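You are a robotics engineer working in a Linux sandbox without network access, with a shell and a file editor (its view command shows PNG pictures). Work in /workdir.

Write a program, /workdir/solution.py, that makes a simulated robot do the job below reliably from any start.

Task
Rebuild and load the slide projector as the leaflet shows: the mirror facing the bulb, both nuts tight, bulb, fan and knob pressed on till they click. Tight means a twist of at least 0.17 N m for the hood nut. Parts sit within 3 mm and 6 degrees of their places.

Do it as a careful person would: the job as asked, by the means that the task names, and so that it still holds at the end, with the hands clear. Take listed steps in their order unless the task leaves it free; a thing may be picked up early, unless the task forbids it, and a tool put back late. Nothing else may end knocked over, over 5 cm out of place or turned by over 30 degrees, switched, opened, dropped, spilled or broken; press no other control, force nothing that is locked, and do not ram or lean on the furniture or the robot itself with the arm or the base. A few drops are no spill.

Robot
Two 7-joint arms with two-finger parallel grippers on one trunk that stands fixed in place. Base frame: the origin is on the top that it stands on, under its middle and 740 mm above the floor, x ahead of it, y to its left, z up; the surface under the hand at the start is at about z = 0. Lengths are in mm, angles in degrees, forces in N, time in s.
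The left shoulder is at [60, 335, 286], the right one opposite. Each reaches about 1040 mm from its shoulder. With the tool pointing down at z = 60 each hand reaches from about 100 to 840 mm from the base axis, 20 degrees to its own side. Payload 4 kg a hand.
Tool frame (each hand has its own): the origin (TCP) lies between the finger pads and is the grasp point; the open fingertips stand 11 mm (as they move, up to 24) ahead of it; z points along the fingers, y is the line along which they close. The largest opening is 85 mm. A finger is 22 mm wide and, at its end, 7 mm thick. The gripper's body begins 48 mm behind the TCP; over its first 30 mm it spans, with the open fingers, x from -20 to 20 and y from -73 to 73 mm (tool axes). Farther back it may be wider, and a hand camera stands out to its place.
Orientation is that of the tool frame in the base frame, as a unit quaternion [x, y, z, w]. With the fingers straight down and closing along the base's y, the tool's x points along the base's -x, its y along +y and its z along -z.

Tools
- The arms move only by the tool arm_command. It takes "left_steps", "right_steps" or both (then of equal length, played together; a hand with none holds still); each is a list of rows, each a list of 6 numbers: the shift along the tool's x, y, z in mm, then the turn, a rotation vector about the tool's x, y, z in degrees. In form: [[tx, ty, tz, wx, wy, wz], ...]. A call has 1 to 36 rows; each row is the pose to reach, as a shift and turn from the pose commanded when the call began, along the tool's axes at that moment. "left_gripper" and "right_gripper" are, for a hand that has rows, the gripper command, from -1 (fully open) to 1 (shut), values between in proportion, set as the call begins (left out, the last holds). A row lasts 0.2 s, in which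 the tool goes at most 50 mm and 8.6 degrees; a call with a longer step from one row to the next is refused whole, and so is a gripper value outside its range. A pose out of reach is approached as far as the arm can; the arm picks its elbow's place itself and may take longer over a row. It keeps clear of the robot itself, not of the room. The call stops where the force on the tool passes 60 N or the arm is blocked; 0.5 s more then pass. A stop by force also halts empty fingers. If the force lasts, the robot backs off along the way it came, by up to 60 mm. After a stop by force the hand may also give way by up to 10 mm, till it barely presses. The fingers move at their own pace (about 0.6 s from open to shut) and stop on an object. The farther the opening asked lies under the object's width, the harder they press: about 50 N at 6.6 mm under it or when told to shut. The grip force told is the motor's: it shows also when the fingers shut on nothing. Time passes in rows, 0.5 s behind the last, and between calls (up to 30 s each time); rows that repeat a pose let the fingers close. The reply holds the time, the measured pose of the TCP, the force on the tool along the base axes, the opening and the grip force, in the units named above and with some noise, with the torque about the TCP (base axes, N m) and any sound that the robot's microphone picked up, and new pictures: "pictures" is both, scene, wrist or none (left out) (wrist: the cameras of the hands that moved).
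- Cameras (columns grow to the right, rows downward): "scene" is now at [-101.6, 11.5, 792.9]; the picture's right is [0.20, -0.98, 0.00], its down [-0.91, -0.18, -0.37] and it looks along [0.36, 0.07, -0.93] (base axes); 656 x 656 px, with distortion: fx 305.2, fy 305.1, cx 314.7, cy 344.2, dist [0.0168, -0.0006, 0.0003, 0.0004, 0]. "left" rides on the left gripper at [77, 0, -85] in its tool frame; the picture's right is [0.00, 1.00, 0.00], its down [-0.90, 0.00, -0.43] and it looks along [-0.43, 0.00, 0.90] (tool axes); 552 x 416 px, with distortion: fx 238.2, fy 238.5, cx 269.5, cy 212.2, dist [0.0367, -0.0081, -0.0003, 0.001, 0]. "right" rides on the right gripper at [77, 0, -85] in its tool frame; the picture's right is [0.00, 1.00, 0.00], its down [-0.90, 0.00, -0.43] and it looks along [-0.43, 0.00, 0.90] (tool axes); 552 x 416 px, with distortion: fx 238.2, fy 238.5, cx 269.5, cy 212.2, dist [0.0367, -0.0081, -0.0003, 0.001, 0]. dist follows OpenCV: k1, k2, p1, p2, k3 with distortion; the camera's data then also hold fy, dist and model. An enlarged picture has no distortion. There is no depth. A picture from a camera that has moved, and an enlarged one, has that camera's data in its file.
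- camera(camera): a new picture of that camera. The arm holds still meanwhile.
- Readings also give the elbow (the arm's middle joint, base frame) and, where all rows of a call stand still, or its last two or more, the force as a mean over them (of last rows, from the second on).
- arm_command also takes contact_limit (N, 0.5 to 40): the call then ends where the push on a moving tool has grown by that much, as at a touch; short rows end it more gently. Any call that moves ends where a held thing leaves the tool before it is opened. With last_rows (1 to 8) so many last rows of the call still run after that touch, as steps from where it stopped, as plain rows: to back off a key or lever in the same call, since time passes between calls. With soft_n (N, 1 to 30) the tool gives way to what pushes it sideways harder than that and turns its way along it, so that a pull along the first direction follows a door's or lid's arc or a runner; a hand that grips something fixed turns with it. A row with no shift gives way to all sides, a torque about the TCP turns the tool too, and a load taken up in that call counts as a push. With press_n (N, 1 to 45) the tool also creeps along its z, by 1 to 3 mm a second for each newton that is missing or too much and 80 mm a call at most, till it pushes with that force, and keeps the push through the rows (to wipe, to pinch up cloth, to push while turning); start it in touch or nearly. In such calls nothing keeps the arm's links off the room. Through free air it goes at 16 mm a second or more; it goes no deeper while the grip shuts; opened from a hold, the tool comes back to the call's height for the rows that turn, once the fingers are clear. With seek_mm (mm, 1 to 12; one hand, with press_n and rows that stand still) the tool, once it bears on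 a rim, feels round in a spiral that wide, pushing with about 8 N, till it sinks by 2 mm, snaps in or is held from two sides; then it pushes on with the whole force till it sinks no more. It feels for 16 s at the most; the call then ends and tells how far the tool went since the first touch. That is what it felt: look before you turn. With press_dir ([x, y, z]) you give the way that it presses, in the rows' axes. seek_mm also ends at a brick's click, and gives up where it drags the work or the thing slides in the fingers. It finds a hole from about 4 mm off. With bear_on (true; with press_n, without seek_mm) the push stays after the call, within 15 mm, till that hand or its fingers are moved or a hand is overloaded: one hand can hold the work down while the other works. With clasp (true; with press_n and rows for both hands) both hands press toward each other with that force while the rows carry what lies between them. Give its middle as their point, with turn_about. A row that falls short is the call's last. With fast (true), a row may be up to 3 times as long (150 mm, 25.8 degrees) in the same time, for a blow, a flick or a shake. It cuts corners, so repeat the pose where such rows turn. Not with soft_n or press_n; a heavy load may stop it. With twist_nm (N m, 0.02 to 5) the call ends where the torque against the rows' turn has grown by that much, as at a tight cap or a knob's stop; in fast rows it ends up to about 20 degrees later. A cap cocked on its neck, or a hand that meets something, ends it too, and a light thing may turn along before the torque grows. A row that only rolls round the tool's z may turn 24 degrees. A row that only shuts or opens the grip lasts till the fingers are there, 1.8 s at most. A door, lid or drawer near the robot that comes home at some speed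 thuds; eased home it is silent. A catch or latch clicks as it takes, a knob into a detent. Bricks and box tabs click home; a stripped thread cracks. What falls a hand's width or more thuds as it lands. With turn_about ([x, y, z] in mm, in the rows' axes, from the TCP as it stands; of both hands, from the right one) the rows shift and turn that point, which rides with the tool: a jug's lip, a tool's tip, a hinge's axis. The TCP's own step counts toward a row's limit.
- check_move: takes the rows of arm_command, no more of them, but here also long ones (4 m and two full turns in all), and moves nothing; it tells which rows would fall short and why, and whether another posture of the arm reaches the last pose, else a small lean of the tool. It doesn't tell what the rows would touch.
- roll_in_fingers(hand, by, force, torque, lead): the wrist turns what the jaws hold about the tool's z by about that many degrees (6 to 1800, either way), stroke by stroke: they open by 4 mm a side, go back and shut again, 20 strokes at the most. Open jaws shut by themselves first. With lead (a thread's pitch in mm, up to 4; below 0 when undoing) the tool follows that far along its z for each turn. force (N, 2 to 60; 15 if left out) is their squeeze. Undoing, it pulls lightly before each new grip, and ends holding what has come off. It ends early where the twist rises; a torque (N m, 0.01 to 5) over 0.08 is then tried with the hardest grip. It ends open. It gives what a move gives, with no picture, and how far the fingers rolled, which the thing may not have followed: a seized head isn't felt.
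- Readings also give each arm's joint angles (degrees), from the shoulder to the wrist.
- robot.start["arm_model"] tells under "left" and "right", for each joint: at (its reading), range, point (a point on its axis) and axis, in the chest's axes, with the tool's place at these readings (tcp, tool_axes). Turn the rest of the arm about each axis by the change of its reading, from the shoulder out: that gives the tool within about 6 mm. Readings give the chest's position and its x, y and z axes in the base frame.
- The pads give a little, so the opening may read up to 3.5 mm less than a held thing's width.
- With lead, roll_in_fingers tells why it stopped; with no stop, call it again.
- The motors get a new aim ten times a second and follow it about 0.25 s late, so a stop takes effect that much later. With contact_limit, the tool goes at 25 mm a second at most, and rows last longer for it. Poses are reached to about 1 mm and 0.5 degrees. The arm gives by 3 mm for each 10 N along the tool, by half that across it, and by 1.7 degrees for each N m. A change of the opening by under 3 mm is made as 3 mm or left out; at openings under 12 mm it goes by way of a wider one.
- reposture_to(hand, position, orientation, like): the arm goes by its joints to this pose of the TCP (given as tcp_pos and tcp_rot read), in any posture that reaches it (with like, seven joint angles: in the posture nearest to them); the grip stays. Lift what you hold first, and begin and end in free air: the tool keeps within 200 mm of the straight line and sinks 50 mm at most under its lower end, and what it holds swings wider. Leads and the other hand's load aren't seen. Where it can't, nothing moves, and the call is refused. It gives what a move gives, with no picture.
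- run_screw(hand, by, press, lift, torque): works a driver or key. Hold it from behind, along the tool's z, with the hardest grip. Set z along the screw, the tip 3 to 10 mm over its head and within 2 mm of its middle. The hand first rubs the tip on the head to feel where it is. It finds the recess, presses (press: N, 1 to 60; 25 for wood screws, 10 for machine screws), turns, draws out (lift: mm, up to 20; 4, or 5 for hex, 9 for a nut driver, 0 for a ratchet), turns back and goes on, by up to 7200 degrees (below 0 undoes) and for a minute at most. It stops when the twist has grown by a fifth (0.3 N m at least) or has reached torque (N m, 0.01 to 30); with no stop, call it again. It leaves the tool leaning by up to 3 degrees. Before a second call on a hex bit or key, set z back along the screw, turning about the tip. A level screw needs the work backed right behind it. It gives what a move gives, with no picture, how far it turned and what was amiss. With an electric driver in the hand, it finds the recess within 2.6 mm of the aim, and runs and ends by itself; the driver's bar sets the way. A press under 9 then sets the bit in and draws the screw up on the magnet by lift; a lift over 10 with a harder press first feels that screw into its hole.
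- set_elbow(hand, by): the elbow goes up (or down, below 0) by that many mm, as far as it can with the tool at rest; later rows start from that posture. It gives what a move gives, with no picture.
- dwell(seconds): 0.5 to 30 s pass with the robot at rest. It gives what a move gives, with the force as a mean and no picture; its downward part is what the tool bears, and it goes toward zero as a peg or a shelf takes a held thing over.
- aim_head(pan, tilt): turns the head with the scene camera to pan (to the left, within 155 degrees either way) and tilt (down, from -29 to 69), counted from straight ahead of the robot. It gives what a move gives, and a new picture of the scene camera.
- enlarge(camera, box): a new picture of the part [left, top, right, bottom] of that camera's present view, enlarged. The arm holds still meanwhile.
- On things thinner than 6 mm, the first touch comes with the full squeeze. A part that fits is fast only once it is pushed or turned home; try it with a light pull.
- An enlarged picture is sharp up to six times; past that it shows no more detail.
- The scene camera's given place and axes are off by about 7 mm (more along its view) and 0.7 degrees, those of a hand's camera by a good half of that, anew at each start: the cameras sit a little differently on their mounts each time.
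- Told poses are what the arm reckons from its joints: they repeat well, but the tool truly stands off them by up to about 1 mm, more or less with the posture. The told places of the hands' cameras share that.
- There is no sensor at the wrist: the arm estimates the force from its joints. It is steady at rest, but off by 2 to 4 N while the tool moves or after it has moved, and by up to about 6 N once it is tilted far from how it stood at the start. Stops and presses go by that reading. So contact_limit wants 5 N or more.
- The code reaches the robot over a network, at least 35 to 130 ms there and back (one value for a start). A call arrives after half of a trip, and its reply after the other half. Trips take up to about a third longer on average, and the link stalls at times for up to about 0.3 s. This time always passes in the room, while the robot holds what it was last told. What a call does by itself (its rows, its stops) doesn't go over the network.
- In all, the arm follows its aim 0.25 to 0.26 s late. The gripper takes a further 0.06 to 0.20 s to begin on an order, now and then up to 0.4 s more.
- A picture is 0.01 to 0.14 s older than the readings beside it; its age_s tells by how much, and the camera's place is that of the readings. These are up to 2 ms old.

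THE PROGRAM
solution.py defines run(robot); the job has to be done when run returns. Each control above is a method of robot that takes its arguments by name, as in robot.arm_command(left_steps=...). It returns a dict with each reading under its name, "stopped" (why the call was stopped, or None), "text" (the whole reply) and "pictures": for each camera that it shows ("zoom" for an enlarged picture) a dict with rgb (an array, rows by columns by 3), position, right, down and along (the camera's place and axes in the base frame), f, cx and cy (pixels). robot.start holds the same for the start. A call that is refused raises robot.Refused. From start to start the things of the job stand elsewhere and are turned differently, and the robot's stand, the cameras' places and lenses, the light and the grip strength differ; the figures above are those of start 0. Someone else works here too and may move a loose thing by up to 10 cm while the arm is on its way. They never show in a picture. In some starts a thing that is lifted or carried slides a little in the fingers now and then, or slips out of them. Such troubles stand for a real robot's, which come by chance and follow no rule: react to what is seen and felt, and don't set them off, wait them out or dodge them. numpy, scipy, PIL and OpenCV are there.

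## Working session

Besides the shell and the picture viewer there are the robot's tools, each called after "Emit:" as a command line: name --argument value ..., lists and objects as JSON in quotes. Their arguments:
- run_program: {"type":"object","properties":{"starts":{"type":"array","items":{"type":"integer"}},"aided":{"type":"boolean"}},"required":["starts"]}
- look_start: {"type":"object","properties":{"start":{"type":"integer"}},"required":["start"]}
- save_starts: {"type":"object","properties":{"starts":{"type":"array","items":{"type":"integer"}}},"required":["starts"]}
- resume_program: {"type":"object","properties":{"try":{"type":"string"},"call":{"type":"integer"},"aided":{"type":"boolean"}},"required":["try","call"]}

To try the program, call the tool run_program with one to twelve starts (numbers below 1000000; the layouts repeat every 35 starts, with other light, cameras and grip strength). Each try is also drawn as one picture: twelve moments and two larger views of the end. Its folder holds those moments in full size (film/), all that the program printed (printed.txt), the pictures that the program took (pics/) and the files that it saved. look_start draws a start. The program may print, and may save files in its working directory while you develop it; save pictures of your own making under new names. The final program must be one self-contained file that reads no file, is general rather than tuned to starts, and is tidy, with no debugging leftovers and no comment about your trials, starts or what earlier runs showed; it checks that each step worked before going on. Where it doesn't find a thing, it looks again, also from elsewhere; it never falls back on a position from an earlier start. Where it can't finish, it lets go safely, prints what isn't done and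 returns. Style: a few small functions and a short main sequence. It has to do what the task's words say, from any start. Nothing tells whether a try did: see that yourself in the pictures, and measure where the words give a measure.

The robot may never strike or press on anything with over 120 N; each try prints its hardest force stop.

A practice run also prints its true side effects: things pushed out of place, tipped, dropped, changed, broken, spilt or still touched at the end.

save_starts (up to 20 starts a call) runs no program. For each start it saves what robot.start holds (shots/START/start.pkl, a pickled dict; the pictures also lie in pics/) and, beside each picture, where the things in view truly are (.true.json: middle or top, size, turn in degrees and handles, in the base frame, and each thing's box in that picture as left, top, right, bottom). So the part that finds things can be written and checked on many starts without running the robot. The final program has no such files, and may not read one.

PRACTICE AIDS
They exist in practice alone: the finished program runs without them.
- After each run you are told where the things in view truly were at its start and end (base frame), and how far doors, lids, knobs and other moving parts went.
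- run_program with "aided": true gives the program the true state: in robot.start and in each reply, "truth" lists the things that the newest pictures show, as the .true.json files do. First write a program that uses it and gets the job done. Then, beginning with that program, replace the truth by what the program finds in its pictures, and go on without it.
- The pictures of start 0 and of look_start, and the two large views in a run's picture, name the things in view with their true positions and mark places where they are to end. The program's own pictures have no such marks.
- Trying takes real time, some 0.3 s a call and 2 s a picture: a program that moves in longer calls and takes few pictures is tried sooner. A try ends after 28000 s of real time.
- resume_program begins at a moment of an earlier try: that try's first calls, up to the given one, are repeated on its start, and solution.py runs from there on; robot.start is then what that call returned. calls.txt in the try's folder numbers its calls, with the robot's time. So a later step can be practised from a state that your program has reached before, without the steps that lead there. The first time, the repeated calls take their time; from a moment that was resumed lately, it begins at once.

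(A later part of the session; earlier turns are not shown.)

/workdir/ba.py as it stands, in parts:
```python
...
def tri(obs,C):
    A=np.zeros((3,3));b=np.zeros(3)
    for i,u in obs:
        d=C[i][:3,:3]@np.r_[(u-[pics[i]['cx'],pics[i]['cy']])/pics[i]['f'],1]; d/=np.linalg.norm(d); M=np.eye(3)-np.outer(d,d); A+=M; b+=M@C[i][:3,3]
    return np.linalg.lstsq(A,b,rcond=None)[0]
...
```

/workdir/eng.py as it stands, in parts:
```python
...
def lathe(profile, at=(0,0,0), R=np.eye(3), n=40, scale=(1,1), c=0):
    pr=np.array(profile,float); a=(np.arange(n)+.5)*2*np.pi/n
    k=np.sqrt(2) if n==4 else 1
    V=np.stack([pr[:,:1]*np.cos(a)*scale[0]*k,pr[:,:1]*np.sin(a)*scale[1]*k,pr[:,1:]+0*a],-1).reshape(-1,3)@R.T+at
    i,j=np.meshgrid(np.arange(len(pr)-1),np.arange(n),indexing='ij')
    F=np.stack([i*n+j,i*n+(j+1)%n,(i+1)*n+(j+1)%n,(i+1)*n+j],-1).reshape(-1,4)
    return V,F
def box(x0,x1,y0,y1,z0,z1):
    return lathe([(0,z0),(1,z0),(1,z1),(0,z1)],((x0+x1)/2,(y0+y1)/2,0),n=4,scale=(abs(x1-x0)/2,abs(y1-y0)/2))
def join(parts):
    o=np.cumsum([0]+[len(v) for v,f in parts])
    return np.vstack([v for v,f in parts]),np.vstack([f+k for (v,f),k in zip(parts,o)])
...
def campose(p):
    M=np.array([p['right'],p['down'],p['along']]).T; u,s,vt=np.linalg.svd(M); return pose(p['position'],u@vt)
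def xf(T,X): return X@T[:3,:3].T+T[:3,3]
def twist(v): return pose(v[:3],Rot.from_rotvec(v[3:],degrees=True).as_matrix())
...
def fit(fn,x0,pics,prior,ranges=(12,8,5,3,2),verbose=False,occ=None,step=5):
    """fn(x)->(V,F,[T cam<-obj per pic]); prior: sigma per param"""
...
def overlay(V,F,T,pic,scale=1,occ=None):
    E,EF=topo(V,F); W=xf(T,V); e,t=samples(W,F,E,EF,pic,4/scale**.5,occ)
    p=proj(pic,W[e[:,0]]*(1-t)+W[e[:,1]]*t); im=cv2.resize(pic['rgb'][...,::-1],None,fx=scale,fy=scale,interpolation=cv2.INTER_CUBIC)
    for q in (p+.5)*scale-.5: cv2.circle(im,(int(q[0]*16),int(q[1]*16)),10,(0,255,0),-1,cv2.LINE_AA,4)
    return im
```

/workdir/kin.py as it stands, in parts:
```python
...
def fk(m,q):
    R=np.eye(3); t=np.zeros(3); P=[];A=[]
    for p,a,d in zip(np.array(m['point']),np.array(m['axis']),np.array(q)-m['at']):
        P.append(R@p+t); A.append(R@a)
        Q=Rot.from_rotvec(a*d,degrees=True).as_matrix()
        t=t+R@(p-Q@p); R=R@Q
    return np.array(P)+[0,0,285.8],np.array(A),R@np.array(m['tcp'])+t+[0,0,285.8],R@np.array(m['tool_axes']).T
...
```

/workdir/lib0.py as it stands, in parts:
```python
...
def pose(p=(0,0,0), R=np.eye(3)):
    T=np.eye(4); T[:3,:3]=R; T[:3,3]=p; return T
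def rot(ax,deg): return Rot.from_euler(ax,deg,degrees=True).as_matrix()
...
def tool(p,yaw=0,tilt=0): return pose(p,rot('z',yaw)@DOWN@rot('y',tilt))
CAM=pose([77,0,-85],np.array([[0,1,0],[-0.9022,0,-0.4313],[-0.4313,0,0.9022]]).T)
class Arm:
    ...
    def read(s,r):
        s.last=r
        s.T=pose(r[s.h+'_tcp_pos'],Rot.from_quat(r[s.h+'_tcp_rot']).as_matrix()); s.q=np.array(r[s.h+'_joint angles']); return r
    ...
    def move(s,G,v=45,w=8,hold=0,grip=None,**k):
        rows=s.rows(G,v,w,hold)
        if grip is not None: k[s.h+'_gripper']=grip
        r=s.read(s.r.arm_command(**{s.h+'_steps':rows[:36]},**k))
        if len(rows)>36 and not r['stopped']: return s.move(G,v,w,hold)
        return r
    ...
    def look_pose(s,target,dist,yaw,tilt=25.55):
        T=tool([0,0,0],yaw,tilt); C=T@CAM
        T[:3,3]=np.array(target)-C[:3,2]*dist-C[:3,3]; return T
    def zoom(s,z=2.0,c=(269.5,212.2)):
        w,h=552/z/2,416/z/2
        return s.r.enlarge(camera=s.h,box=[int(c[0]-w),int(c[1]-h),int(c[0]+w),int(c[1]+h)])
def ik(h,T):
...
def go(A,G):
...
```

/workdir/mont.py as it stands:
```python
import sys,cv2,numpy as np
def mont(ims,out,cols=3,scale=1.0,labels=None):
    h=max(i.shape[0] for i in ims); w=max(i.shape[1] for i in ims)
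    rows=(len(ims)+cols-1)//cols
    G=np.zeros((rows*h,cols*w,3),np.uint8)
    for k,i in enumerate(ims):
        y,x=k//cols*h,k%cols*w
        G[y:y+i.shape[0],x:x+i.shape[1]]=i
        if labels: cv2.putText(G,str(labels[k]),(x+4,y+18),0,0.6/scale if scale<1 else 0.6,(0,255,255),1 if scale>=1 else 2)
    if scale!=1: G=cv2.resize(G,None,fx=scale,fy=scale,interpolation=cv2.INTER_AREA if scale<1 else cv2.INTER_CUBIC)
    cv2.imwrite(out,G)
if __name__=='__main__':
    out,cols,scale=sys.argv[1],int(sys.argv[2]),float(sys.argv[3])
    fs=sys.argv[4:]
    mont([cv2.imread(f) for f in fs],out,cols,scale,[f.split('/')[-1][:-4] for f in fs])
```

```bash
cd /workdir; python3 - <<'EOF'
import pickle
from eng import *
from kin import fk
np.set_printoptions(suppress=True,precision=2,linewidth=200)
V=pickle.load(open('runs/005_start4/views.pkl','rb'))
m=pickle.load(open('shots/4/start.pkl','rb'))['arm_model']['right']
for v in V:
    D=np.linalg.inv(v[2])@campose(v[4])@np.linalg.inv(CAM)
    P,A,t,R=fk(m,v[3]); D2=np.linalg.inv(pose(t,R))@campose(v[4])@np.linalg.inv(CAM)
    print(v[0],D[:3,3],Rot.from_matrix(D[:3,:3]).as_rotvec(degrees=True),'fk',D2[:3,3],Rot.from_matrix(D2[:3,:3]).as_rotvec(degrees=True),v[4]['age_s'])
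EOF
```

```text
body [0.05 1.05 0.32] [-0.05 -0.    0.19] fk [0.35 0.69 0.12] [0.01 0.05 0.12] 0.079
body [0.89 0.35 0.42] [-0.   -0.    0.09] fk [0.95 0.03 0.31] [-0.05  0.01  0.03] 0.074
body [ 1.08 -0.36  0.03] [-0.05  0.02  0.07] fk [ 1.2  -0.41 -0.68] [-0.02  0.16  0.07] 0.08
body [-0.14 -1.28  0.29] [-0.04  0.16  0.14] fk [ 0.08 -0.67  0.33] [-0.04  0.1   0.08] 0.092
body [-0.15 -1.19  0.44] [-0.05  0.14  0.1 ] fk [-0.16 -0.94  0.54] [-0.07  0.07  0.03] 0.098
body [-0.97 -0.78  0.39] [-0.03  0.1   0.12] fk [-1.18 -0.59  0.32] [-0.02  0.08  0.06] 0.075
body [-1.03  0.05  1.1 ] [0.1  0.07 0.05] fk [-0.2  -0.17  1.08] [0.09 0.14 0.12] 0.091
back [-0.05  1.22  0.24] [0.11 0.11 0.08] fk [0.24 1.13 0.42] [0.02 0.05 0.08] 0.101
back [ 1.02 -0.32 -0.17] [-0.02  0.06  0.15] fk [ 1.07  0.32 -0.44] [-0.09  0.11  0.14] 0.099
back [-0.25 -1.34  0.33] [0.02 0.16 0.05] fk [-0.   -1.19 -0.02] [0.03 0.12 0.12] 0.094
back [-1.19 -0.17  0.47] [0.08 0.14 0.01] fk [-0.61  0.25  0.8 ] [-0.03  0.1   0.13] 0.079
mid [-0.09  0.95  0.07] [ 0.03 -0.06  0.06] fk [ 0.26  1.24 -0.06] [-0.02  0.03  0.01] 0.092
mid [ 0.88 -0.25 -0.19] [-0.02  0.03  0.09] fk [ 1.35 -0.33 -0.16] [-0.04  0.08  0.04] 0.077
mid [-0.43 -0.98  0.1 ] [-0.01  0.19  0.16] fk [ 0.19 -0.89  0.37] [-0.01  0.09  0.16] 0.082
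mid [-1.19 -0.21  0.38] [0.06 0.1  0.05] fk [-0.66 -0.56  0.07] [0.1  0.05 0.08] 0.094
front [-0.04  0.95  0.13] [ 0.05 -0.06  0.08] fk [-0.01  1.32  0.04] [-0.02  0.01  0.07] 0.077
front [ 0.85 -0.45 -0.07] [-0.08 -0.04  0.13] fk [1.14 0.27 0.15] [-0.01  0.06  0.13] 0.072
front [-0.37 -1.5   0.21] [0.04 0.07 0.05] fk [-0.7  -1.18  0.72] [-0.06  0.06  0.03] 0.104
front [-1.49  0.15  0.48] [0.   0.05 0.1 ] fk [-1.26  0.5   0.71] [-0.02  0.1  -0.05] 0.092
frame [-0.11  1.11  0.3 ] [0.06 0.03 0.09] fk [-0.44  1.42  0.04] [-0.03 -0.01  0.15] 0.083
frame [ 1.   -0.24 -0.23] [0.05 0.06 0.16] fk [ 0.97 -0.17 -0.53] [-0.03  0.1   0.06] 0.078
frame [-0.16 -1.06  0.58] [0.06 0.08 0.03] fk [-0.62 -1.52  0.36] [ 0.02  0.07 -0.01] 0.103
frame [-1.35 -0.4   0.81] [0.06 0.01 0.04] fk [-1.32 -0.84  0.24] [0.12 0.04 0.1 ] 0.081
```

```bash
cd /workdir; cat > fitbody.py <<'EOF'
import pickle,sys
from eng import *
from mont import mont
np.set_printoptions(suppress=True,precision=2,linewidth=200)
V=pickle.load(open('runs/005_start4/views.pkl','rb'))
pics=[v[4] for v in V]; C=[campose(p) for p in pics]
RX=rot('y',90)
P0=dict(top=36,ay=39,sx=-46,sz=46.5,sro=11,sri=6.3,fx=-117,fz=54.5,fdz=42,fdr=7.5,fr=2.9,ftr=1.8,s1x=-137,s1y=75,s2x=19,s2y=0,stz=116,sr=3,str=2,
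 kx=100,ky=-58,kdz=40,kdr=8,kz=52,kr=3,gx0=47,gx1=53,gw=32,gz=95,gww=18,gz0=50,gz1=80,tx0=70,tx1=111,tz=62,tro=25,tri=20.5,
 mx0=-95,mx1=25,my0=-91,my1=-26,mz=46,mw=4,pz=59,pw=27,pd=7,p0=-74,p1=-21,p2=3,p3=27,w0=5.5,w1=5.5,w2=5.5,w3=5.5)
K=list(P0)
def body(p):
    g=type('g',(),p); t=g.top
    s=[box(-150,150,-95,95,0,t),lathe([(g.sro,t),(g.sro,g.sz),(g.sri,g.sz),(g.sri,t)],(g.sx,g.ay,0)),
       lathe([(g.fdr,t),(g.fdr,g.fdz),(g.fr,g.fdz),(g.fr,g.fz-1.2),(g.ftr,g.fz),(0,g.fz)],(g.fx,g.ay,0)),
       lathe([(g.kdr,t),(g.kdr,g.kdz),(g.kr,g.kdz),(g.kr,g.kz-1.2),(g.ftr,g.kz),(0,g.kz)],(g.kx,g.ky,0)),
       box(g.gx0,g.gx1,g.ay-g.gw,g.ay-g.gww,t,g.gz),box(g.gx0,g.gx1,g.ay+g.gww,g.ay+g.gw,t,g.gz),box(g.gx0,g.gx1,g.ay-g.gww,g.ay+g.gww,g.gz1,g.gz),box(g.gx0,g.gx1,g.ay-g.gww,g.ay+g.gww,t,g.gz0),
       lathe([(g.tri,g.tx0),(g.tro,g.tx0),(g.tro,g.tx1),(g.tri,g.tx1),(g.tri,g.tx0+.01)],(0,g.ay,g.tz),RX),
       box(g.mx0,g.mx1,g.my0,g.my0+g.mw,t,g.mz),box(g.mx0,g.mx1,g.my1-g.mw,g.my1,t,g.mz),box(g.mx0,g.mx0+g.mw,g.my0+g.mw,g.my1-g.mw,t,g.mz),box(g.mx1-g.mw,g.mx1,g.my0+g.mw,g.my1-g.mw,t,g.mz)]
    for x,y in ((g.s1x,g.s1y),(g.s2x,g.s2y)): s.append(lathe([(g.sr,t),(g.sr,g.stz-1.2),(g.str,g.stz),(0,g.stz)],(x,y,0)))
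    for x,w in ((g.p0,g.w0),(g.p1,g.w1),(g.p2,g.w2),(g.p3,g.w3)):
        s+=[box(x-w,x+w,g.ay+g.pw-g.pd,g.ay+g.pw,t,g.pz),box(x-w,x+w,g.ay-g.pw,g.ay-g.pw+g.pd,t,g.pz)]
    return join(s)
if __name__=='__main__':
  import os
  if os.path.exists('bodyP.pkl'): P0,he,bp=pickle.load(open('bodyP.pkl','rb'))
  else: he=[-0.17,-2.54,0.77,0.14,-0.21,-0.11]; bp=[285,97,1,179]
  for a in sys.argv[1:]: k,v=a.split('='); P0[k]=float(v)
  def fn(x):
    Vv,F=body(dict(zip(K,x[10:]))); B=pose(x[6:9],rot('z',x[9]))
    return Vv,F,[np.linalg.inv(c@twist(x[:6]))@B for c in C]
  x,sd=fit(fn,np.r_[he,bp,[P0[k] for k in K]],pics,[3]*3+[.4]*3+[1,1,1,1]+[2]*len(K),ranges=(10,8,5,3,2),verbose=True,step=8)
  print(x[:10],sd[:10]); print({k:round(float(v),2) for k,v in zip(K,x[10:])})
  pickle.dump((dict(zip(K,x[10:])),x[:6],x[6:10]),open('bodyP.pkl','wb'))
  Vv,F,Ts=fn(x)
  mont([overlay(Vv,F,Ts[i],pics[i],1.4) for i in (12,13,16,19)],'tmp/m.png',2)
EOF
time python3 fitbody.py
```

```text
10 14349 inl 0.27 med 1.799
8 14179 inl 0.335 med 1.342
5 14134 inl 0.379 med 1.027
3 14127 inl 0.393 med 0.862
2 14118 inl 0.394 med 0.689
[ -0.08  -5.41   9.7    0.01  -0.2    0.08 285.9   97.77  -2.08 179.02] [0.07 0.15 0.13 0.02 0.02 0.01 0.05 0.03 0.49 0.01]
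{'top': 37.17, 'ay': 39.8, 'sx': -46.52, 'sz': 45.17, 'sro': 11.32, 'sri': 6.42, 'fx': -115.73, 'fz': 52.73, 'fdz': 41.32, 'fdr': 8.24, 'fr': 2.52, 'ftr': 2.06, 's1x': -135.18, 's1y': 74.82, 's2x': 16.65, 's2y': 2.0, 'stz': 114.18, 'sr': 2.87, 'str': 2.06, 'kx': 101.51, 'ky': -57.36, 'kdz': 38.14, 'kdr': 8.14, 'kz': 52.27, 'kr': 3.2, 'gx0': 48.85, 'gx1': 55.01, 'gw': 30.89, 'gz': 92.2, 'gww': 18.56, 'gz0': 50.29, 'gz1': 77.18, 'tx0': 73.68, 'tx1': 110.98, 'tz': 62.35, 'tro': 25.94, 'tri': 21.09, 'mx0': -93.94, 'mx1': 24.09, 'my0': -90.89, 'my1': -25.16, 'mz': 45.68, 'mw': 2.74, 'pz': 57.59, 'pw': 27.34, 'pd': 7.29, 'p0': -74.18, 'p1': -19.48, 'p2': 4.26, 'p3': 27.52, 'w0': 5.7, 'w1': 5.62, 'w2': 6.65, 'w3': 5.17}
real	0m2.424s
user	0m3.932s
sys	0m0.248s
```

View /workdir/tmp/m.png

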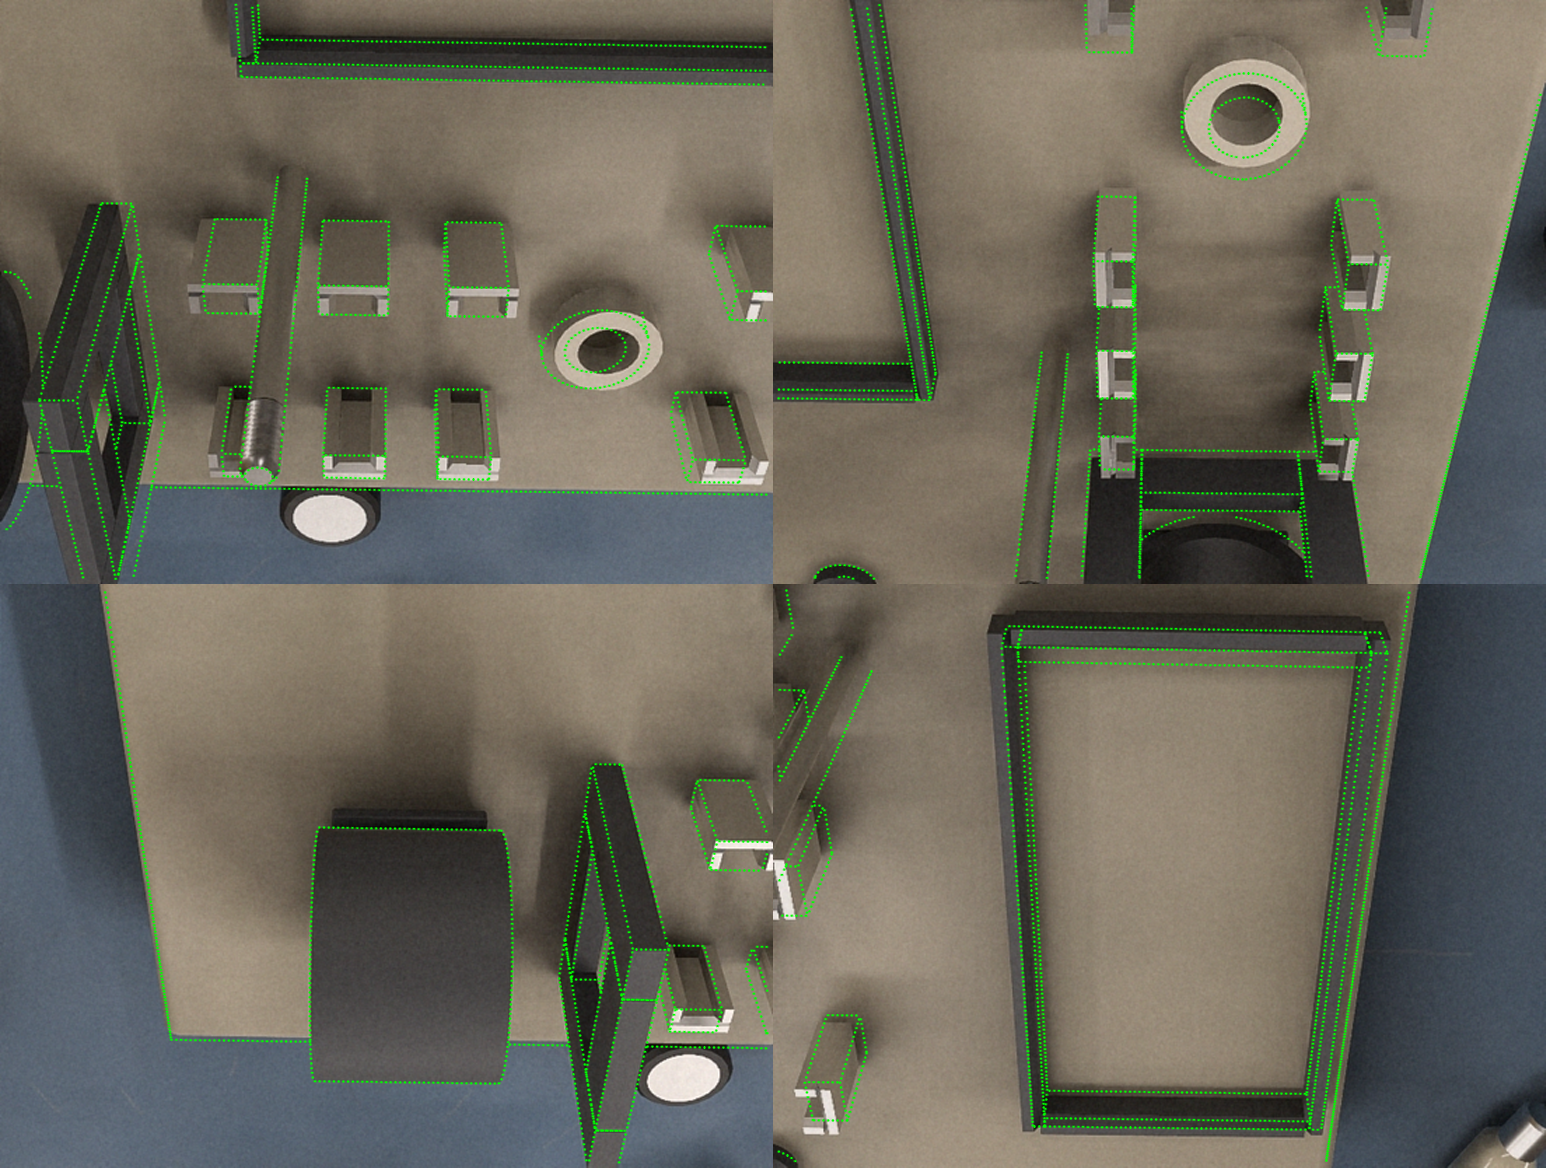

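```bash
cd /workdir; rm bodyP.pkl; python3 - <<'EOF'
s=open('fitbody.py').read()
s=s.replace("s=[box(-150,150,-95,95,0,t),","s=[")
s=s.replace("""        s+=[box(x-w,x+w,g.ay+g.pw-g.pd,g.ay+g.pw,t,g.pz),box(x-w,x+w,g.ay-g.pw,g.ay-g.pw+g.pd,t,g.pz)]""",
"""      for k in (1,-1):
        s+=[box(x-w,x+w,g.ay+k*(g.pw-g.pt),g.ay+k*g.pw,t,g.pz)]+[box(x+j*(w-g.pt),x+j*w,g.ay+k*(g.pw-g.pd),g.ay+k*(g.pw-g.pt),t,g.pz) for j in (1,-1)]""")
s=s.replace("pd=7,","pd=7,pt=1.7,").replace("sz=46.5","sz=46").replace("gx0=47,gx1=53","gx0=47.5,gx1=53.5")
s=s.replace("[3]*3+[.4]*3+[1,1,1,1]+[2]*len(K),ranges=(10,8,5,3,2)","[HS]*3+[HS/7]*3+[.01,.01,.01,.1]+[2]*len(K),ranges=eval(os.environ.get('RG','(14,12,10,8,6,5,4,3)'))")
s=s.replace("  def fn(x):","  HS=float(os.environ.get('HS',.01))\n  def fn(x):").replace("bp=[285,97,1,179]","bp=[285,97,0,179]")
open('fitbody.py','w').write(s)
EOF
python3 fitbody.py; HS=1 RG="(5,4,3,3,2,2)" python3 fitbody.py
```

```text
14 14184 inl 0.217 med 2.478
12 13827 inl 0.256 med 2.04
10 13804 inl 0.288 med 1.721
8 13806 inl 0.306 med 1.484
6 13800 inl 0.324 med 1.268
5 13872 inl 0.337 med 1.08
4 13878 inl 0.346 med 0.955
3 13897 inl 0.352 med 0.848
[ -0.17  -2.54   0.77   0.14  -0.21  -0.11 285.    97.     0.   179.08] [0.01 0.01 0.01 0.   0.   0.   0.01 0.01 0.01 0.01]
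{'top': 39.31, 'ay': 39.3, 'sx': -46.24, 'sz': 46.54, 'sro': 11.64, 'sri': 6.64, 'fx': -117.05, 'fz': 54.28, 'fdz': 42.7, 'fdr': 8.45, 'fr': 2.71, 'ftr': 2.05, 's1x': -137.15, 's1y': 75.2, 's2x': 16.36, 's2y': 0.5, 'stz': 116.67, 'sr': 2.91, 'str': 3.01, 'kx': 104.06, 'ky': -59.32, 'kdz': 39.19, 'kdr': 8.35, 'kz': 49.63, 'kr': 8.33, 'gx0': 46.63, 'gx1': 53.05, 'gw': 31.68, 'gz': 94.95, 'gww': 19.14, 'gz0': 49.55, 'gz1': 79.54, 'tx0': 71.92, 'tx1': 110.35, 'tz': 64.28, 'tro': 26.59, 'tri': 21.65, 'mx0': -96.07, 'mx1': 26.43, 'my0': -92.71, 'my1': -25.22, 'mz': 47.7, 'mw': 4.41, 'pz': 59.54, 'pw': 28.11, 'pd': 7.71, 'pt': 1.96, 'p0': -74.77, 'p1': -20.85, 'p2': 3.57, 'p3': 26.09, 'w0': 3.38, 'w1': 5.78, 'w2': 6.8, 'w3': 4.02}
5 13925 inl 0.346 med 1.061
4 13872 inl 0.36 med 0.906
3 13914 inl 0.367 med 0.783
3 13954 inl 0.365 med 0.79
2 13950 inl 0.364 med 0.636
2 13964 inl 0.361 med 0.632
[  0.02  -1.87   2.01   0.25  -0.24   0.01 285.    97.     0.   179.07] [0.08 0.15 0.14 0.02 0.02 0.01 0.01 0.01 0.01 0.01]
{'top': 39.34, 'ay': 39.18, 'sx': -46.57, 'sz': 46.9, 'sro': 11.56, 'sri': 6.6, 'fx': -116.94, 'fz': 54.56, 'fdz': 43.02, 'fdr': 8.41, 'fr': 2.97, 'ftr': 2.05, 's1x': -136.84, 's1y': 74.93, 's2x': 16.13, 's2y': 0.72, 'stz': 116.66, 'sr': 2.91, 'str': 2.98, 'kx': 103.6, 'ky': -59.26, 'kdz': 39.15, 'kdr': 8.26, 'kz': 49.21, 'kr': 8.25, 'gx0': 46.95, 'gx1': 53.6, 'gw': 31.44, 'gz': 95.26, 'gww': 19.0, 'gz0': 49.67, 'gz1': 79.86, 'tx0': 72.34, 'tx1': 110.16, 'tz': 64.48, 'tro': 26.51, 'tri': 21.54, 'mx0': -95.65, 'mx1': 26.24, 'my0': -92.35, 'my1': -25.47, 'mz': 47.87, 'mw': 4.03, 'pz': 59.71, 'pw': 28.04, 'pd': 7.73, 'pt': 1.96, 'p0': -74.39, 'p1': -20.72, 'p2': 3.52, 'p3': 26.23, 'w0': 3.26, 'w1': 5.78, 'w2': 6.77, 'w3': 4.28}
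```

View /workdir/tmp/m.png

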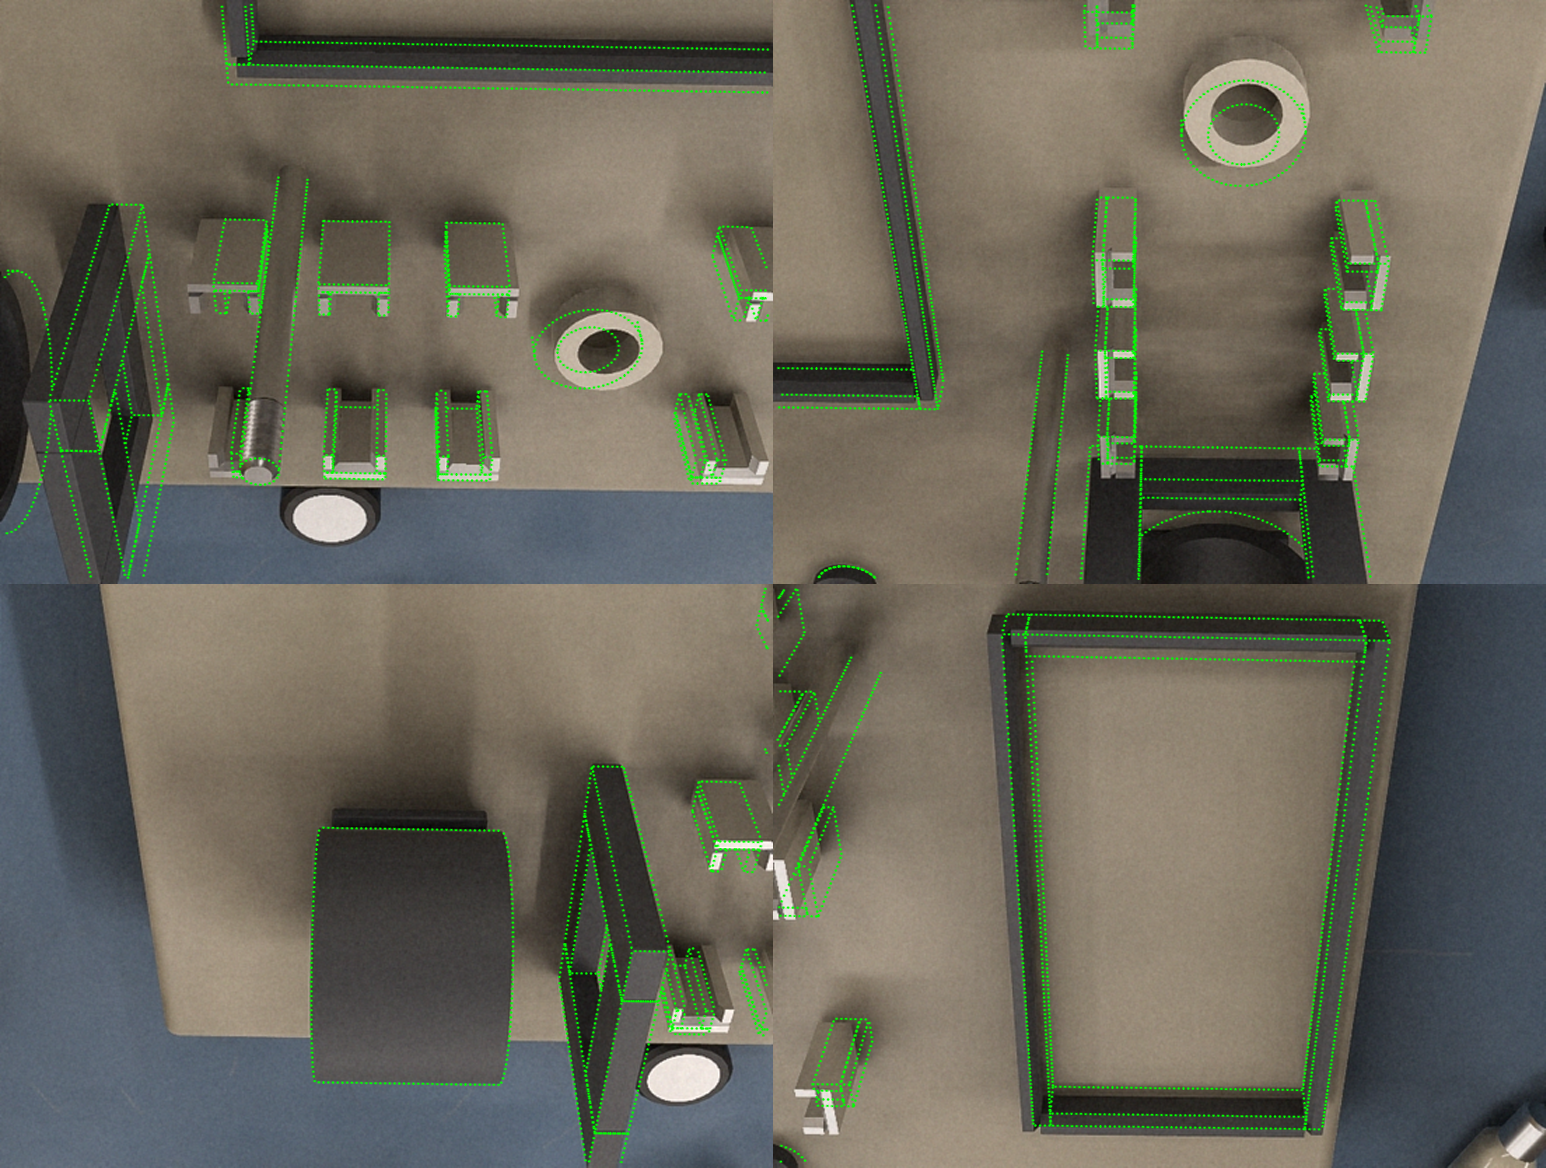

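```bash
cd /workdir; cat >> ba.py <<'EOF'
print('mid socket',xf(np.linalg.inv(B),tri([(12,np.array([608,349])/1.4),(13,np.array([1246-773,113])/1.4)],Cs)))
for v,c in zip(V,C): print(v[0],c[:3,3],v[2][:3,3],v[4]['f'],v[4]['cx'],v[4]['cy'],v[4]['rgb'].shape)
EOF
python3 ba.py | tail -25; python3 - <<'EOF'
import os; os.chdir('/workdir')
from fitbody import *
P0,he,bp=pickle.load(open('bodyP.pkl','rb'))
Vv,F=body(P0); B=pose(bp[:3],rot('z',bp[3]))
mont([overlay(Vv,F,np.linalg.inv(C[i]@twist(he))@B,pics[i],1) for i in (0,1,4,7,8,11)],'tmp/m.png',3)
EOF
```

```text
tubefront [110.76  39.12  58.6 ]
mid socket [-51.36  39.37  46.1 ]
body [281.7  97.9 349.7] [316.1  96.9 240.5] 386.6 276.4 208.7 (417, 552, 3)
body [220.9 209.6 321.1] [259.2 142.3 236.1] 386.6 276.4 208.7 (417, 552, 3)
body [284.8 312.6 260. ] [285.  210.3 206.6] 386.6 276.4 208.7 (417, 552, 3)
body [531.1  98.7 219.8] [422.2  97.8 184.8] 386.6 276.4 208.7 (417, 552, 3)
body [365.2  98.6 338.9] [304.8  97.8 241.9] 386.6 276.4 208.7 (417, 552, 3)
body [383.   14.9 320.9] [324.4  63.2 236.2] 386.6 276.4 208.7 (417, 552, 3)
body [ 284.6 -148.9  220.3] [285.3 -41.2 185.5] 386.6 276.4 208.7 (417, 552, 3)
back [240.1  71.4 253.3] [330.3  69.9 182.8] 857.3 277.9 210.9 (417, 552, 3)
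back [385.4 233.5 239.5] [385.4 136.3 177.1] 857.3 277.9 210.9 (417, 552, 3)
back [547.   72.1 240.2] [451.2  70.7 177.9] 857.3 277.9 210.9 (417, 552, 3)
back [412.9 -88.3 239.1] [396.1   5.2 176.9] 857.3 277.9 210.9 (417, 552, 3)
mid [144.8  70.8 253.2] [235.2  69.9 182.8] 857.3 277.9 210.9 (417, 552, 3)
mid [289.2 232.9 240.2] [289.5 135.8 177.8] 857.3 277.9 210.9 (417, 552, 3)
mid [452.2  70.8 239.9] [356.4  70.  177.5] 857.3 277.9 210.9 (417, 552, 3)
mid [318.6 -88.4 240. ] [302.1   5.1 177.6] 857.3 277.9 210.9 (417, 552, 3)
front [ 45.4  72.1 263.6] [135.7  70.8 193.1] 857.3 277.9 210.9 (417, 552, 3)
front [189.4 233.9 249.4] [190.3 136.8 187.2] 857.3 277.9 210.9 (417, 552, 3)
front [352.5  71.8 250. ] [256.7  69.9 187.7] 857.3 277.9 210.9 (417, 552, 3)
front [217.9 -88.8 249.5] [201.8   4.7 187.5] 857.3 277.9 210.9 (417, 552, 3)
frame [173.6 150.5 243.2] [264.4 150.  173.6] 857.3 277.9 210.9 (417, 552, 3)
frame [320.  313.4 230.3] [320.  216.3 167.7] 857.3 277.9 210.9 (417, 552, 3)
frame [481.9 151.2 229.2] [385.6 150.3 167.9] 857.3 277.9 210.9 (417, 552, 3)
frame [348.5  -8.8 230.3] [332.1  84.6 168.5] 857.3 277.9 210.9 (417, 552, 3)
```

View /workdir/tmp/m.png

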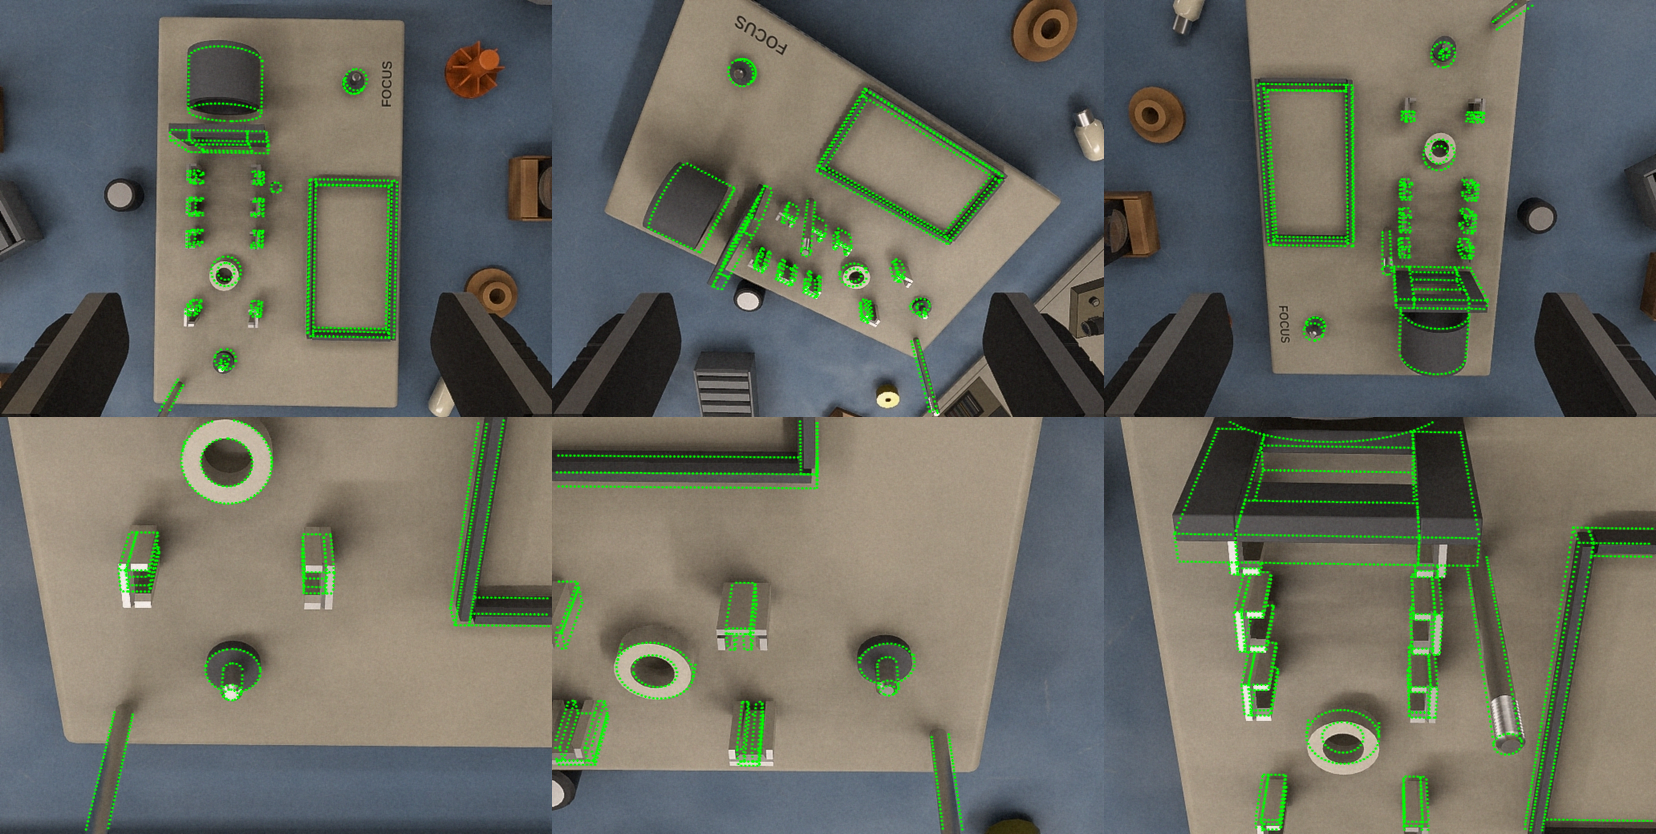

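```bash
cd /workdir; rm bodyP.pkl; python3 - <<'EOF'
s=open('fitbody.py').read()
s=s.replace("he=[-0.17,-2.54,0.77,","he=[-0.17,-2.54,12.5,")
open('fitbody.py','w').write(s)
EOF
python3 fitbody.py top=39 ay=40 sx=-49 fx=-115.5 s1x=-134.5 s1y=74 s2x=16 s2y=2 p0=-77 p1=-21 p2=3 p3=27.5 gx0=50.5 gx1=56.5 gw=30 gz=94 gww=18 tx0=74 tx1=110 kx=101 ky=-57 kdz=42 mx0=-93 mx1=24 my0=-90 my1=-25 pw=26.5 w0=6 w1=6.3 w2=6 w3=6.3| tail -3; HS=3 RG="(8,6,5,5,4,4,3,3,2,2)" python3 fitbody.py | tail -3
```

```text
3 13776 inl 0.497 med 0.709
[ -0.16  -2.52  12.51   0.14  -0.21  -0.11 285.    97.    -0.   179.1 ] [0.01 0.01 0.01 0.   0.   0.   0.01 0.01 0.01 0.01]
{'top': 38.72, 'ay': 38.74, 'sx': -49.1, 'sz': 46.83, 'sro': 11.05, 'sri': 6.28, 'fx': -116.24, 'fz': 53.94, 'fdz': 40.41, 'fdr': 8.97, 'fr': 2.39, 'ftr': 1.96, 's1x': -135.33, 's1y': 72.88, 's2x': 15.42, 's2y': 1.32, 'stz': 114.16, 'sr': 2.76, 'str': 2.06, 'kx': 100.07, 'ky': -56.92, 'kdz': 38.44, 'kdr': 7.96, 'kz': 51.93, 'kr': 2.49, 'gx0': 49.44, 'gx1': 55.41, 'gw': 30.11, 'gz': 92.54, 'gww': 18.3, 'gz0': 49.3, 'gz1': 77.77, 'tx0': 73.06, 'tx1': 109.54, 'tz': 63.78, 'tro': 25.39, 'tri': 20.65, 'mx0': -92.93, 'mx1': 24.45, 'my0': -90.74, 'my1': -24.36, 'mz': 46.82, 'mw': 3.78, 'pz': 58.89, 'pw': 26.65, 'pd': 7.05, 'pt': 1.94, 'p0': -76.9, 'p1': -21.0, 'p2': 3.13, 'p3': 27.23, 'w0': 6.17, 'w1': 6.45, 'w2': 6.51, 'w3': 6.44}
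2 13771 inl 0.561 med 0.45
[ -0.82  -2.21  12.91   0.05  -0.02   0.06 285.    97.     0.   179.08] [0.06 0.1  0.09 0.02 0.01 0.01 0.01 0.01 0.01 0.01]
{'top': 40.04, 'ay': 38.69, 'sx': -49.03, 'sz': 47.91, 'sro': 11.04, 'sri': 6.26, 'fx': -116.09, 'fz': 55.05, 'fdz': 40.26, 'fdr': 8.2, 'fr': 2.68, 'ftr': 1.96, 's1x': -135.19, 's1y': 72.57, 's2x': 15.25, 's2y': 1.37, 'stz': 115.07, 'sr': 2.78, 'str': 1.99, 'kx': 99.46, 'ky': -56.75, 'kdz': 39.84, 'kdr': 8.11, 'kz': 52.26, 'kr': 2.95, 'gx0': 49.35, 'gx1': 55.32, 'gw': 29.81, 'gz': 93.7, 'gww': 18.27, 'gz0': 50.49, 'gz1': 79.0, 'tx0': 73.19, 'tx1': 109.36, 'tz': 64.74, 'tro': 25.25, 'tri': 20.53, 'mx0': -92.83, 'mx1': 23.78, 'my0': -90.75, 'my1': -24.17, 'mz': 48.05, 'mw': 4.04, 'pz': 59.92, 'pw': 26.61, 'pd': 7.11, 'pt': 1.91, 'p0': -77.05, 'p1': -21.0, 'p2': 3.11, 'p3': 27.16, 'w0': 6.45, 'w1': 6.44, 'w2': 6.47, 'w3': 6.45}
```

View /workdir/tmp/m.png

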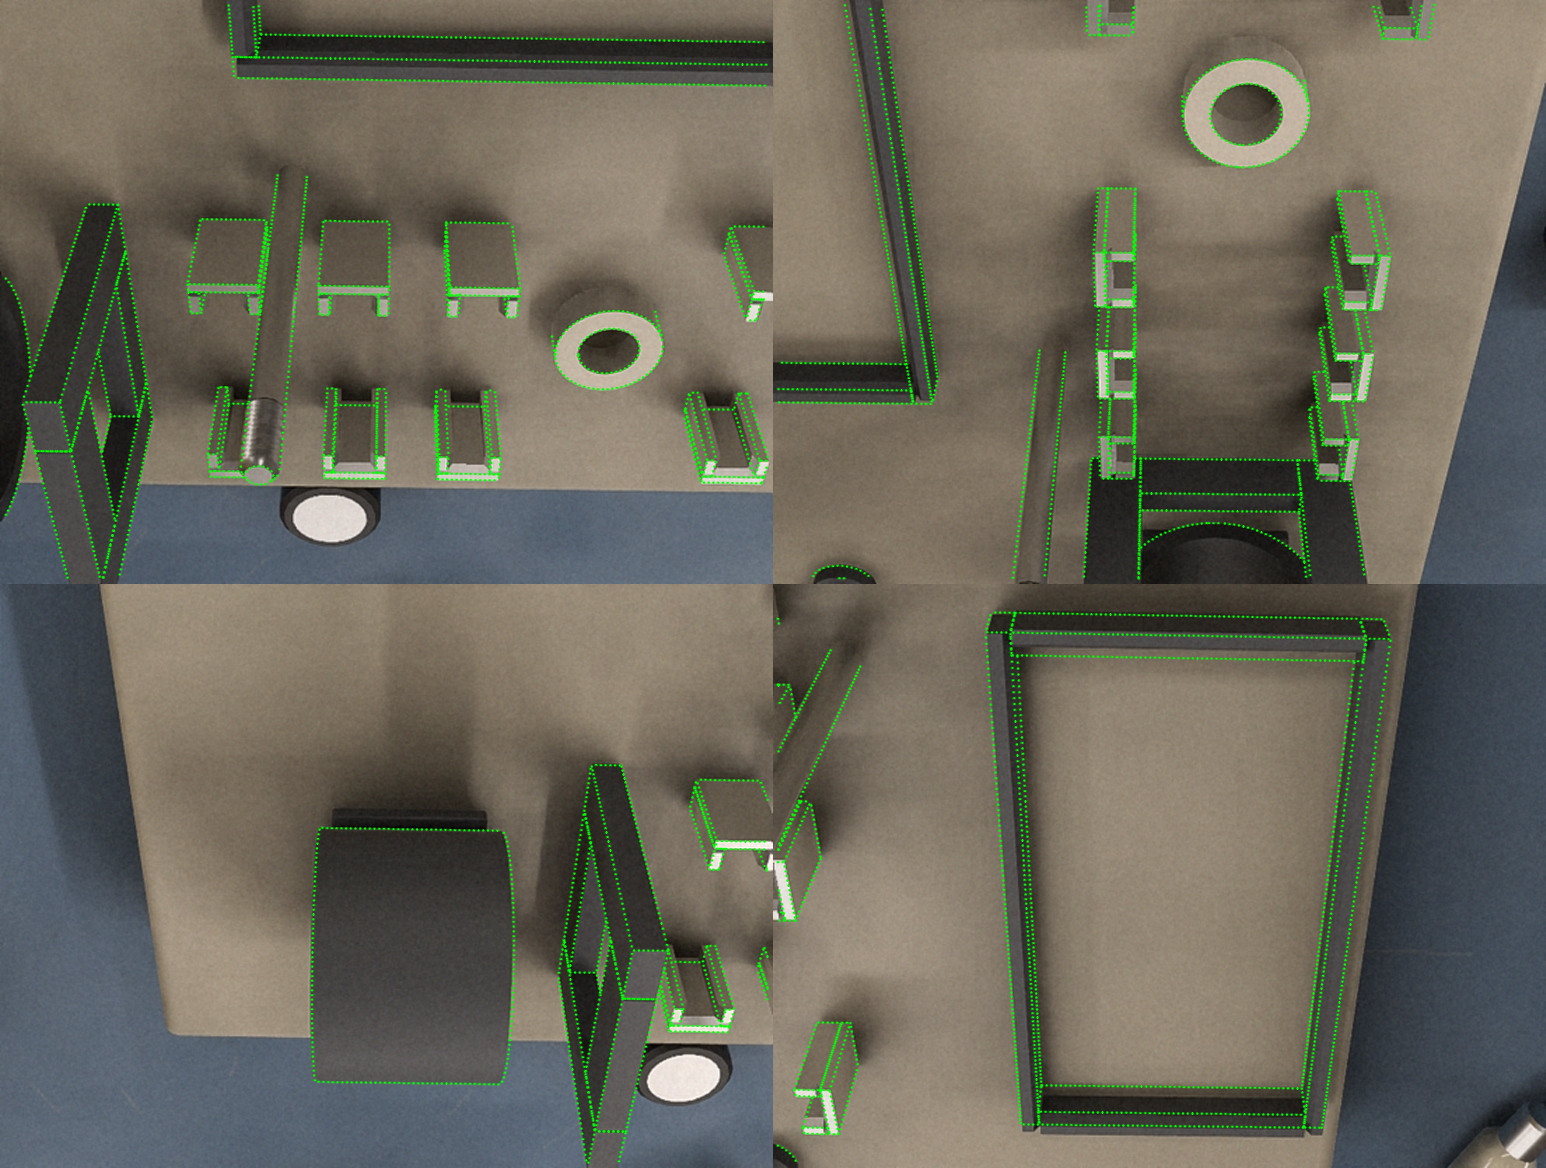

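```bash
cd /workdir; cat > solution.py <<'EOF'
import sys,os; sys.path.insert(0,'/workdir')
import lib0
from lib0 import *
np.set_printoptions(suppress=True,linewidth=200)
import builtins
def run(robot):
    log=open('log.txt','w'); lib0.print=lambda *a: builtins.print(*a,file=log,flush=True)
    L=Arm(robot,'left'); R=Arm(robot,'right')
    go(L,tool([200,680,350],200))
    out=[]
    def shot(A,name,target,dist,yaw,tilt,zoom):
        G=A.look_pose(target,dist,yaw,tilt)
        if ik(A.h,G) is None: return
        if A.T[2,3]<170:
            U=A.T.copy(); U[2,3]=180; A.move(U)
        U=G.copy(); U[2,3]=max(U[2,3],180)
        if go(A,U) is None: return
        A.move(G,hold=2)
        for z in zoom:
            out.append((name,A.h,A.T,A.q,A.zoom(z)['pictures']['zoom']))
        return True
    for d,yaw,tilt in [(450,0,25),(400,180,10),(200,180,10),(200,-90,10),(200,90,10)]:
        shot(R,'body',[285,97,50],d,yaw,tilt,[1.6])
    shot(R,'detail',[290,57,55],190,-90,15,[6]); shot(R,'detail',[290,57,55],190,180,15,[6]); shot(R,'detail',[185,57,65],200,0,-35,[5]);shot(R,'detail',[265,180,45],170,0,15,[6])
    for name,tg,d,z in (('slides',[206,-237,30],230,2.3),('mag',[310,-169,15],190,3),('lens',[543,-381,23],190,4.5)):
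      for yaw,tilt in [(0,-15),(-90,-15),(180,-15),(100,-15),(220,20)]:
        shot(R,name,tg,d,yaw,tilt,[z])
    go(R,tool([400,-250,400],0,20)); out.append(('survey','right',R.T,R.q,R.zoom(1.3)['pictures']['zoom']))
    go(R,tool([200,-680,350],160))
    for d,yaw,tilt in [(300,0,25),(300,90,0),(400,180,10),(200,180,10),(250,-90,0),(200,90,10)]:
        shot(L,'bodyL',[285,97,50],d,yaw,tilt,[1.6])
    for name,tg,d,z in (('optics',[265,370,30],210,2.8),('hood',[443,449,50],260,1.9),('fan',[164,263,16],190,5.5),('bulb',[436,241,9],190,6)):
      for yaw,tilt in [(0,15),(90,-15),(180,-15),(200,-35),(-90,-15),(130,20)]:
        shot(L,name,tg,d,yaw,tilt,[z])
    pickle.dump(out,open('views.pkl','wb'))
EOF
```

```text
(no output)
```

Emit:
run_program --starts '[4]'

```text
start 4: the program ran to its end; ended at 399 s after 168 calls; force stops 0; side effects: none; picture: runs/006_start4/film.png
truly, at the start (base frame, mm): projector body middle [285.0, 97.0, 58.0], turned 179.0 degrees; red-framed mirror middle [265.0, 352.0, 29.0], turned -90.0 degrees; condenser lens middle [265.0, 424.0, 29.0], turned -90.0 degrees; green heat filter middle [265.0, 388.0, 29.0], turned -90.0 degrees; condenser lens middle [265.0, 316.0, 29.0], turned -90.0 degrees; lamp hood middle [443.0, 449.0, 40.0], turned 35.0 degrees; projection lens middle [543.0, -381.0, 23.0], turned 57.0 degrees; slide magazine middle [310.0, -169.0, 13.0], turned -62.0 degrees; white photo slide middle [206.0, -253.0, 31.0], turned -90.0 degrees; blue photo slide middle [205.0, -157.0, 31.0], turned -90.0 degrees; yellow photo slide middle [206.0, -317.0, 31.0], turned -90.0 degrees; green photo slide middle [206.0, -189.0, 31.0], turned -90.0 degrees; red photo slide middle [206.0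, -285.0, 31.0], turned -90.0 degrees; orange photo slide middle [206.0, -221.0, 31.0], turned -90.0 degrees; projector bulb middle [436.0, 241.0, 9.0], turned -116.0 degrees; orange fan middle [164.0, 263.0, 16.0], turned 0.0 degrees
truly, at the end (base frame, mm): projector body middle [285.0, 97.0, 58.0], turned 179.0 degrees; red-framed mirror middle [265.0, 352.0, 29.0], turned -90.0 degrees; condenser lens middle [265.0, 424.0, 29.0], turned -90.0 degrees; green heat filter middle [265.0, 388.0, 29.0], turned -90.0 degrees; condenser lens middle [265.0, 316.0, 29.0], turned -90.0 degrees; lamp hood middle [443.0, 449.0, 40.0], turned 35.0 degrees; projection lens middle [543.0, -381.0, 23.0], turned 57.0 degrees; slide magazine middle [310.0, -169.0, 13.0], turned -62.0 degrees; white photo slide middle [206.0, -253.0, 31.0], turned -90.0 degrees; blue photo slide middle [205.0, -157.0, 31.0], turned -90.0 degrees; yellow photo slide middle [206.0, -317.0, 31.0], turned -90.0 degrees; green photo slide middle [206.0, -189.0, 31.0], turned -90.0 degrees; red photo slide middle [206.0, -285.0, 31.0], turned -90.0 degrees; orange photo slide middle [206.0, -221.0, 31.0], turned -90.0 degrees; projector bulb middle [436.0, 241.0, 9.0], turned -116.0 degrees; orange fan middle [164.0, 263.0, 16.0], turned 0.0 degrees
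```

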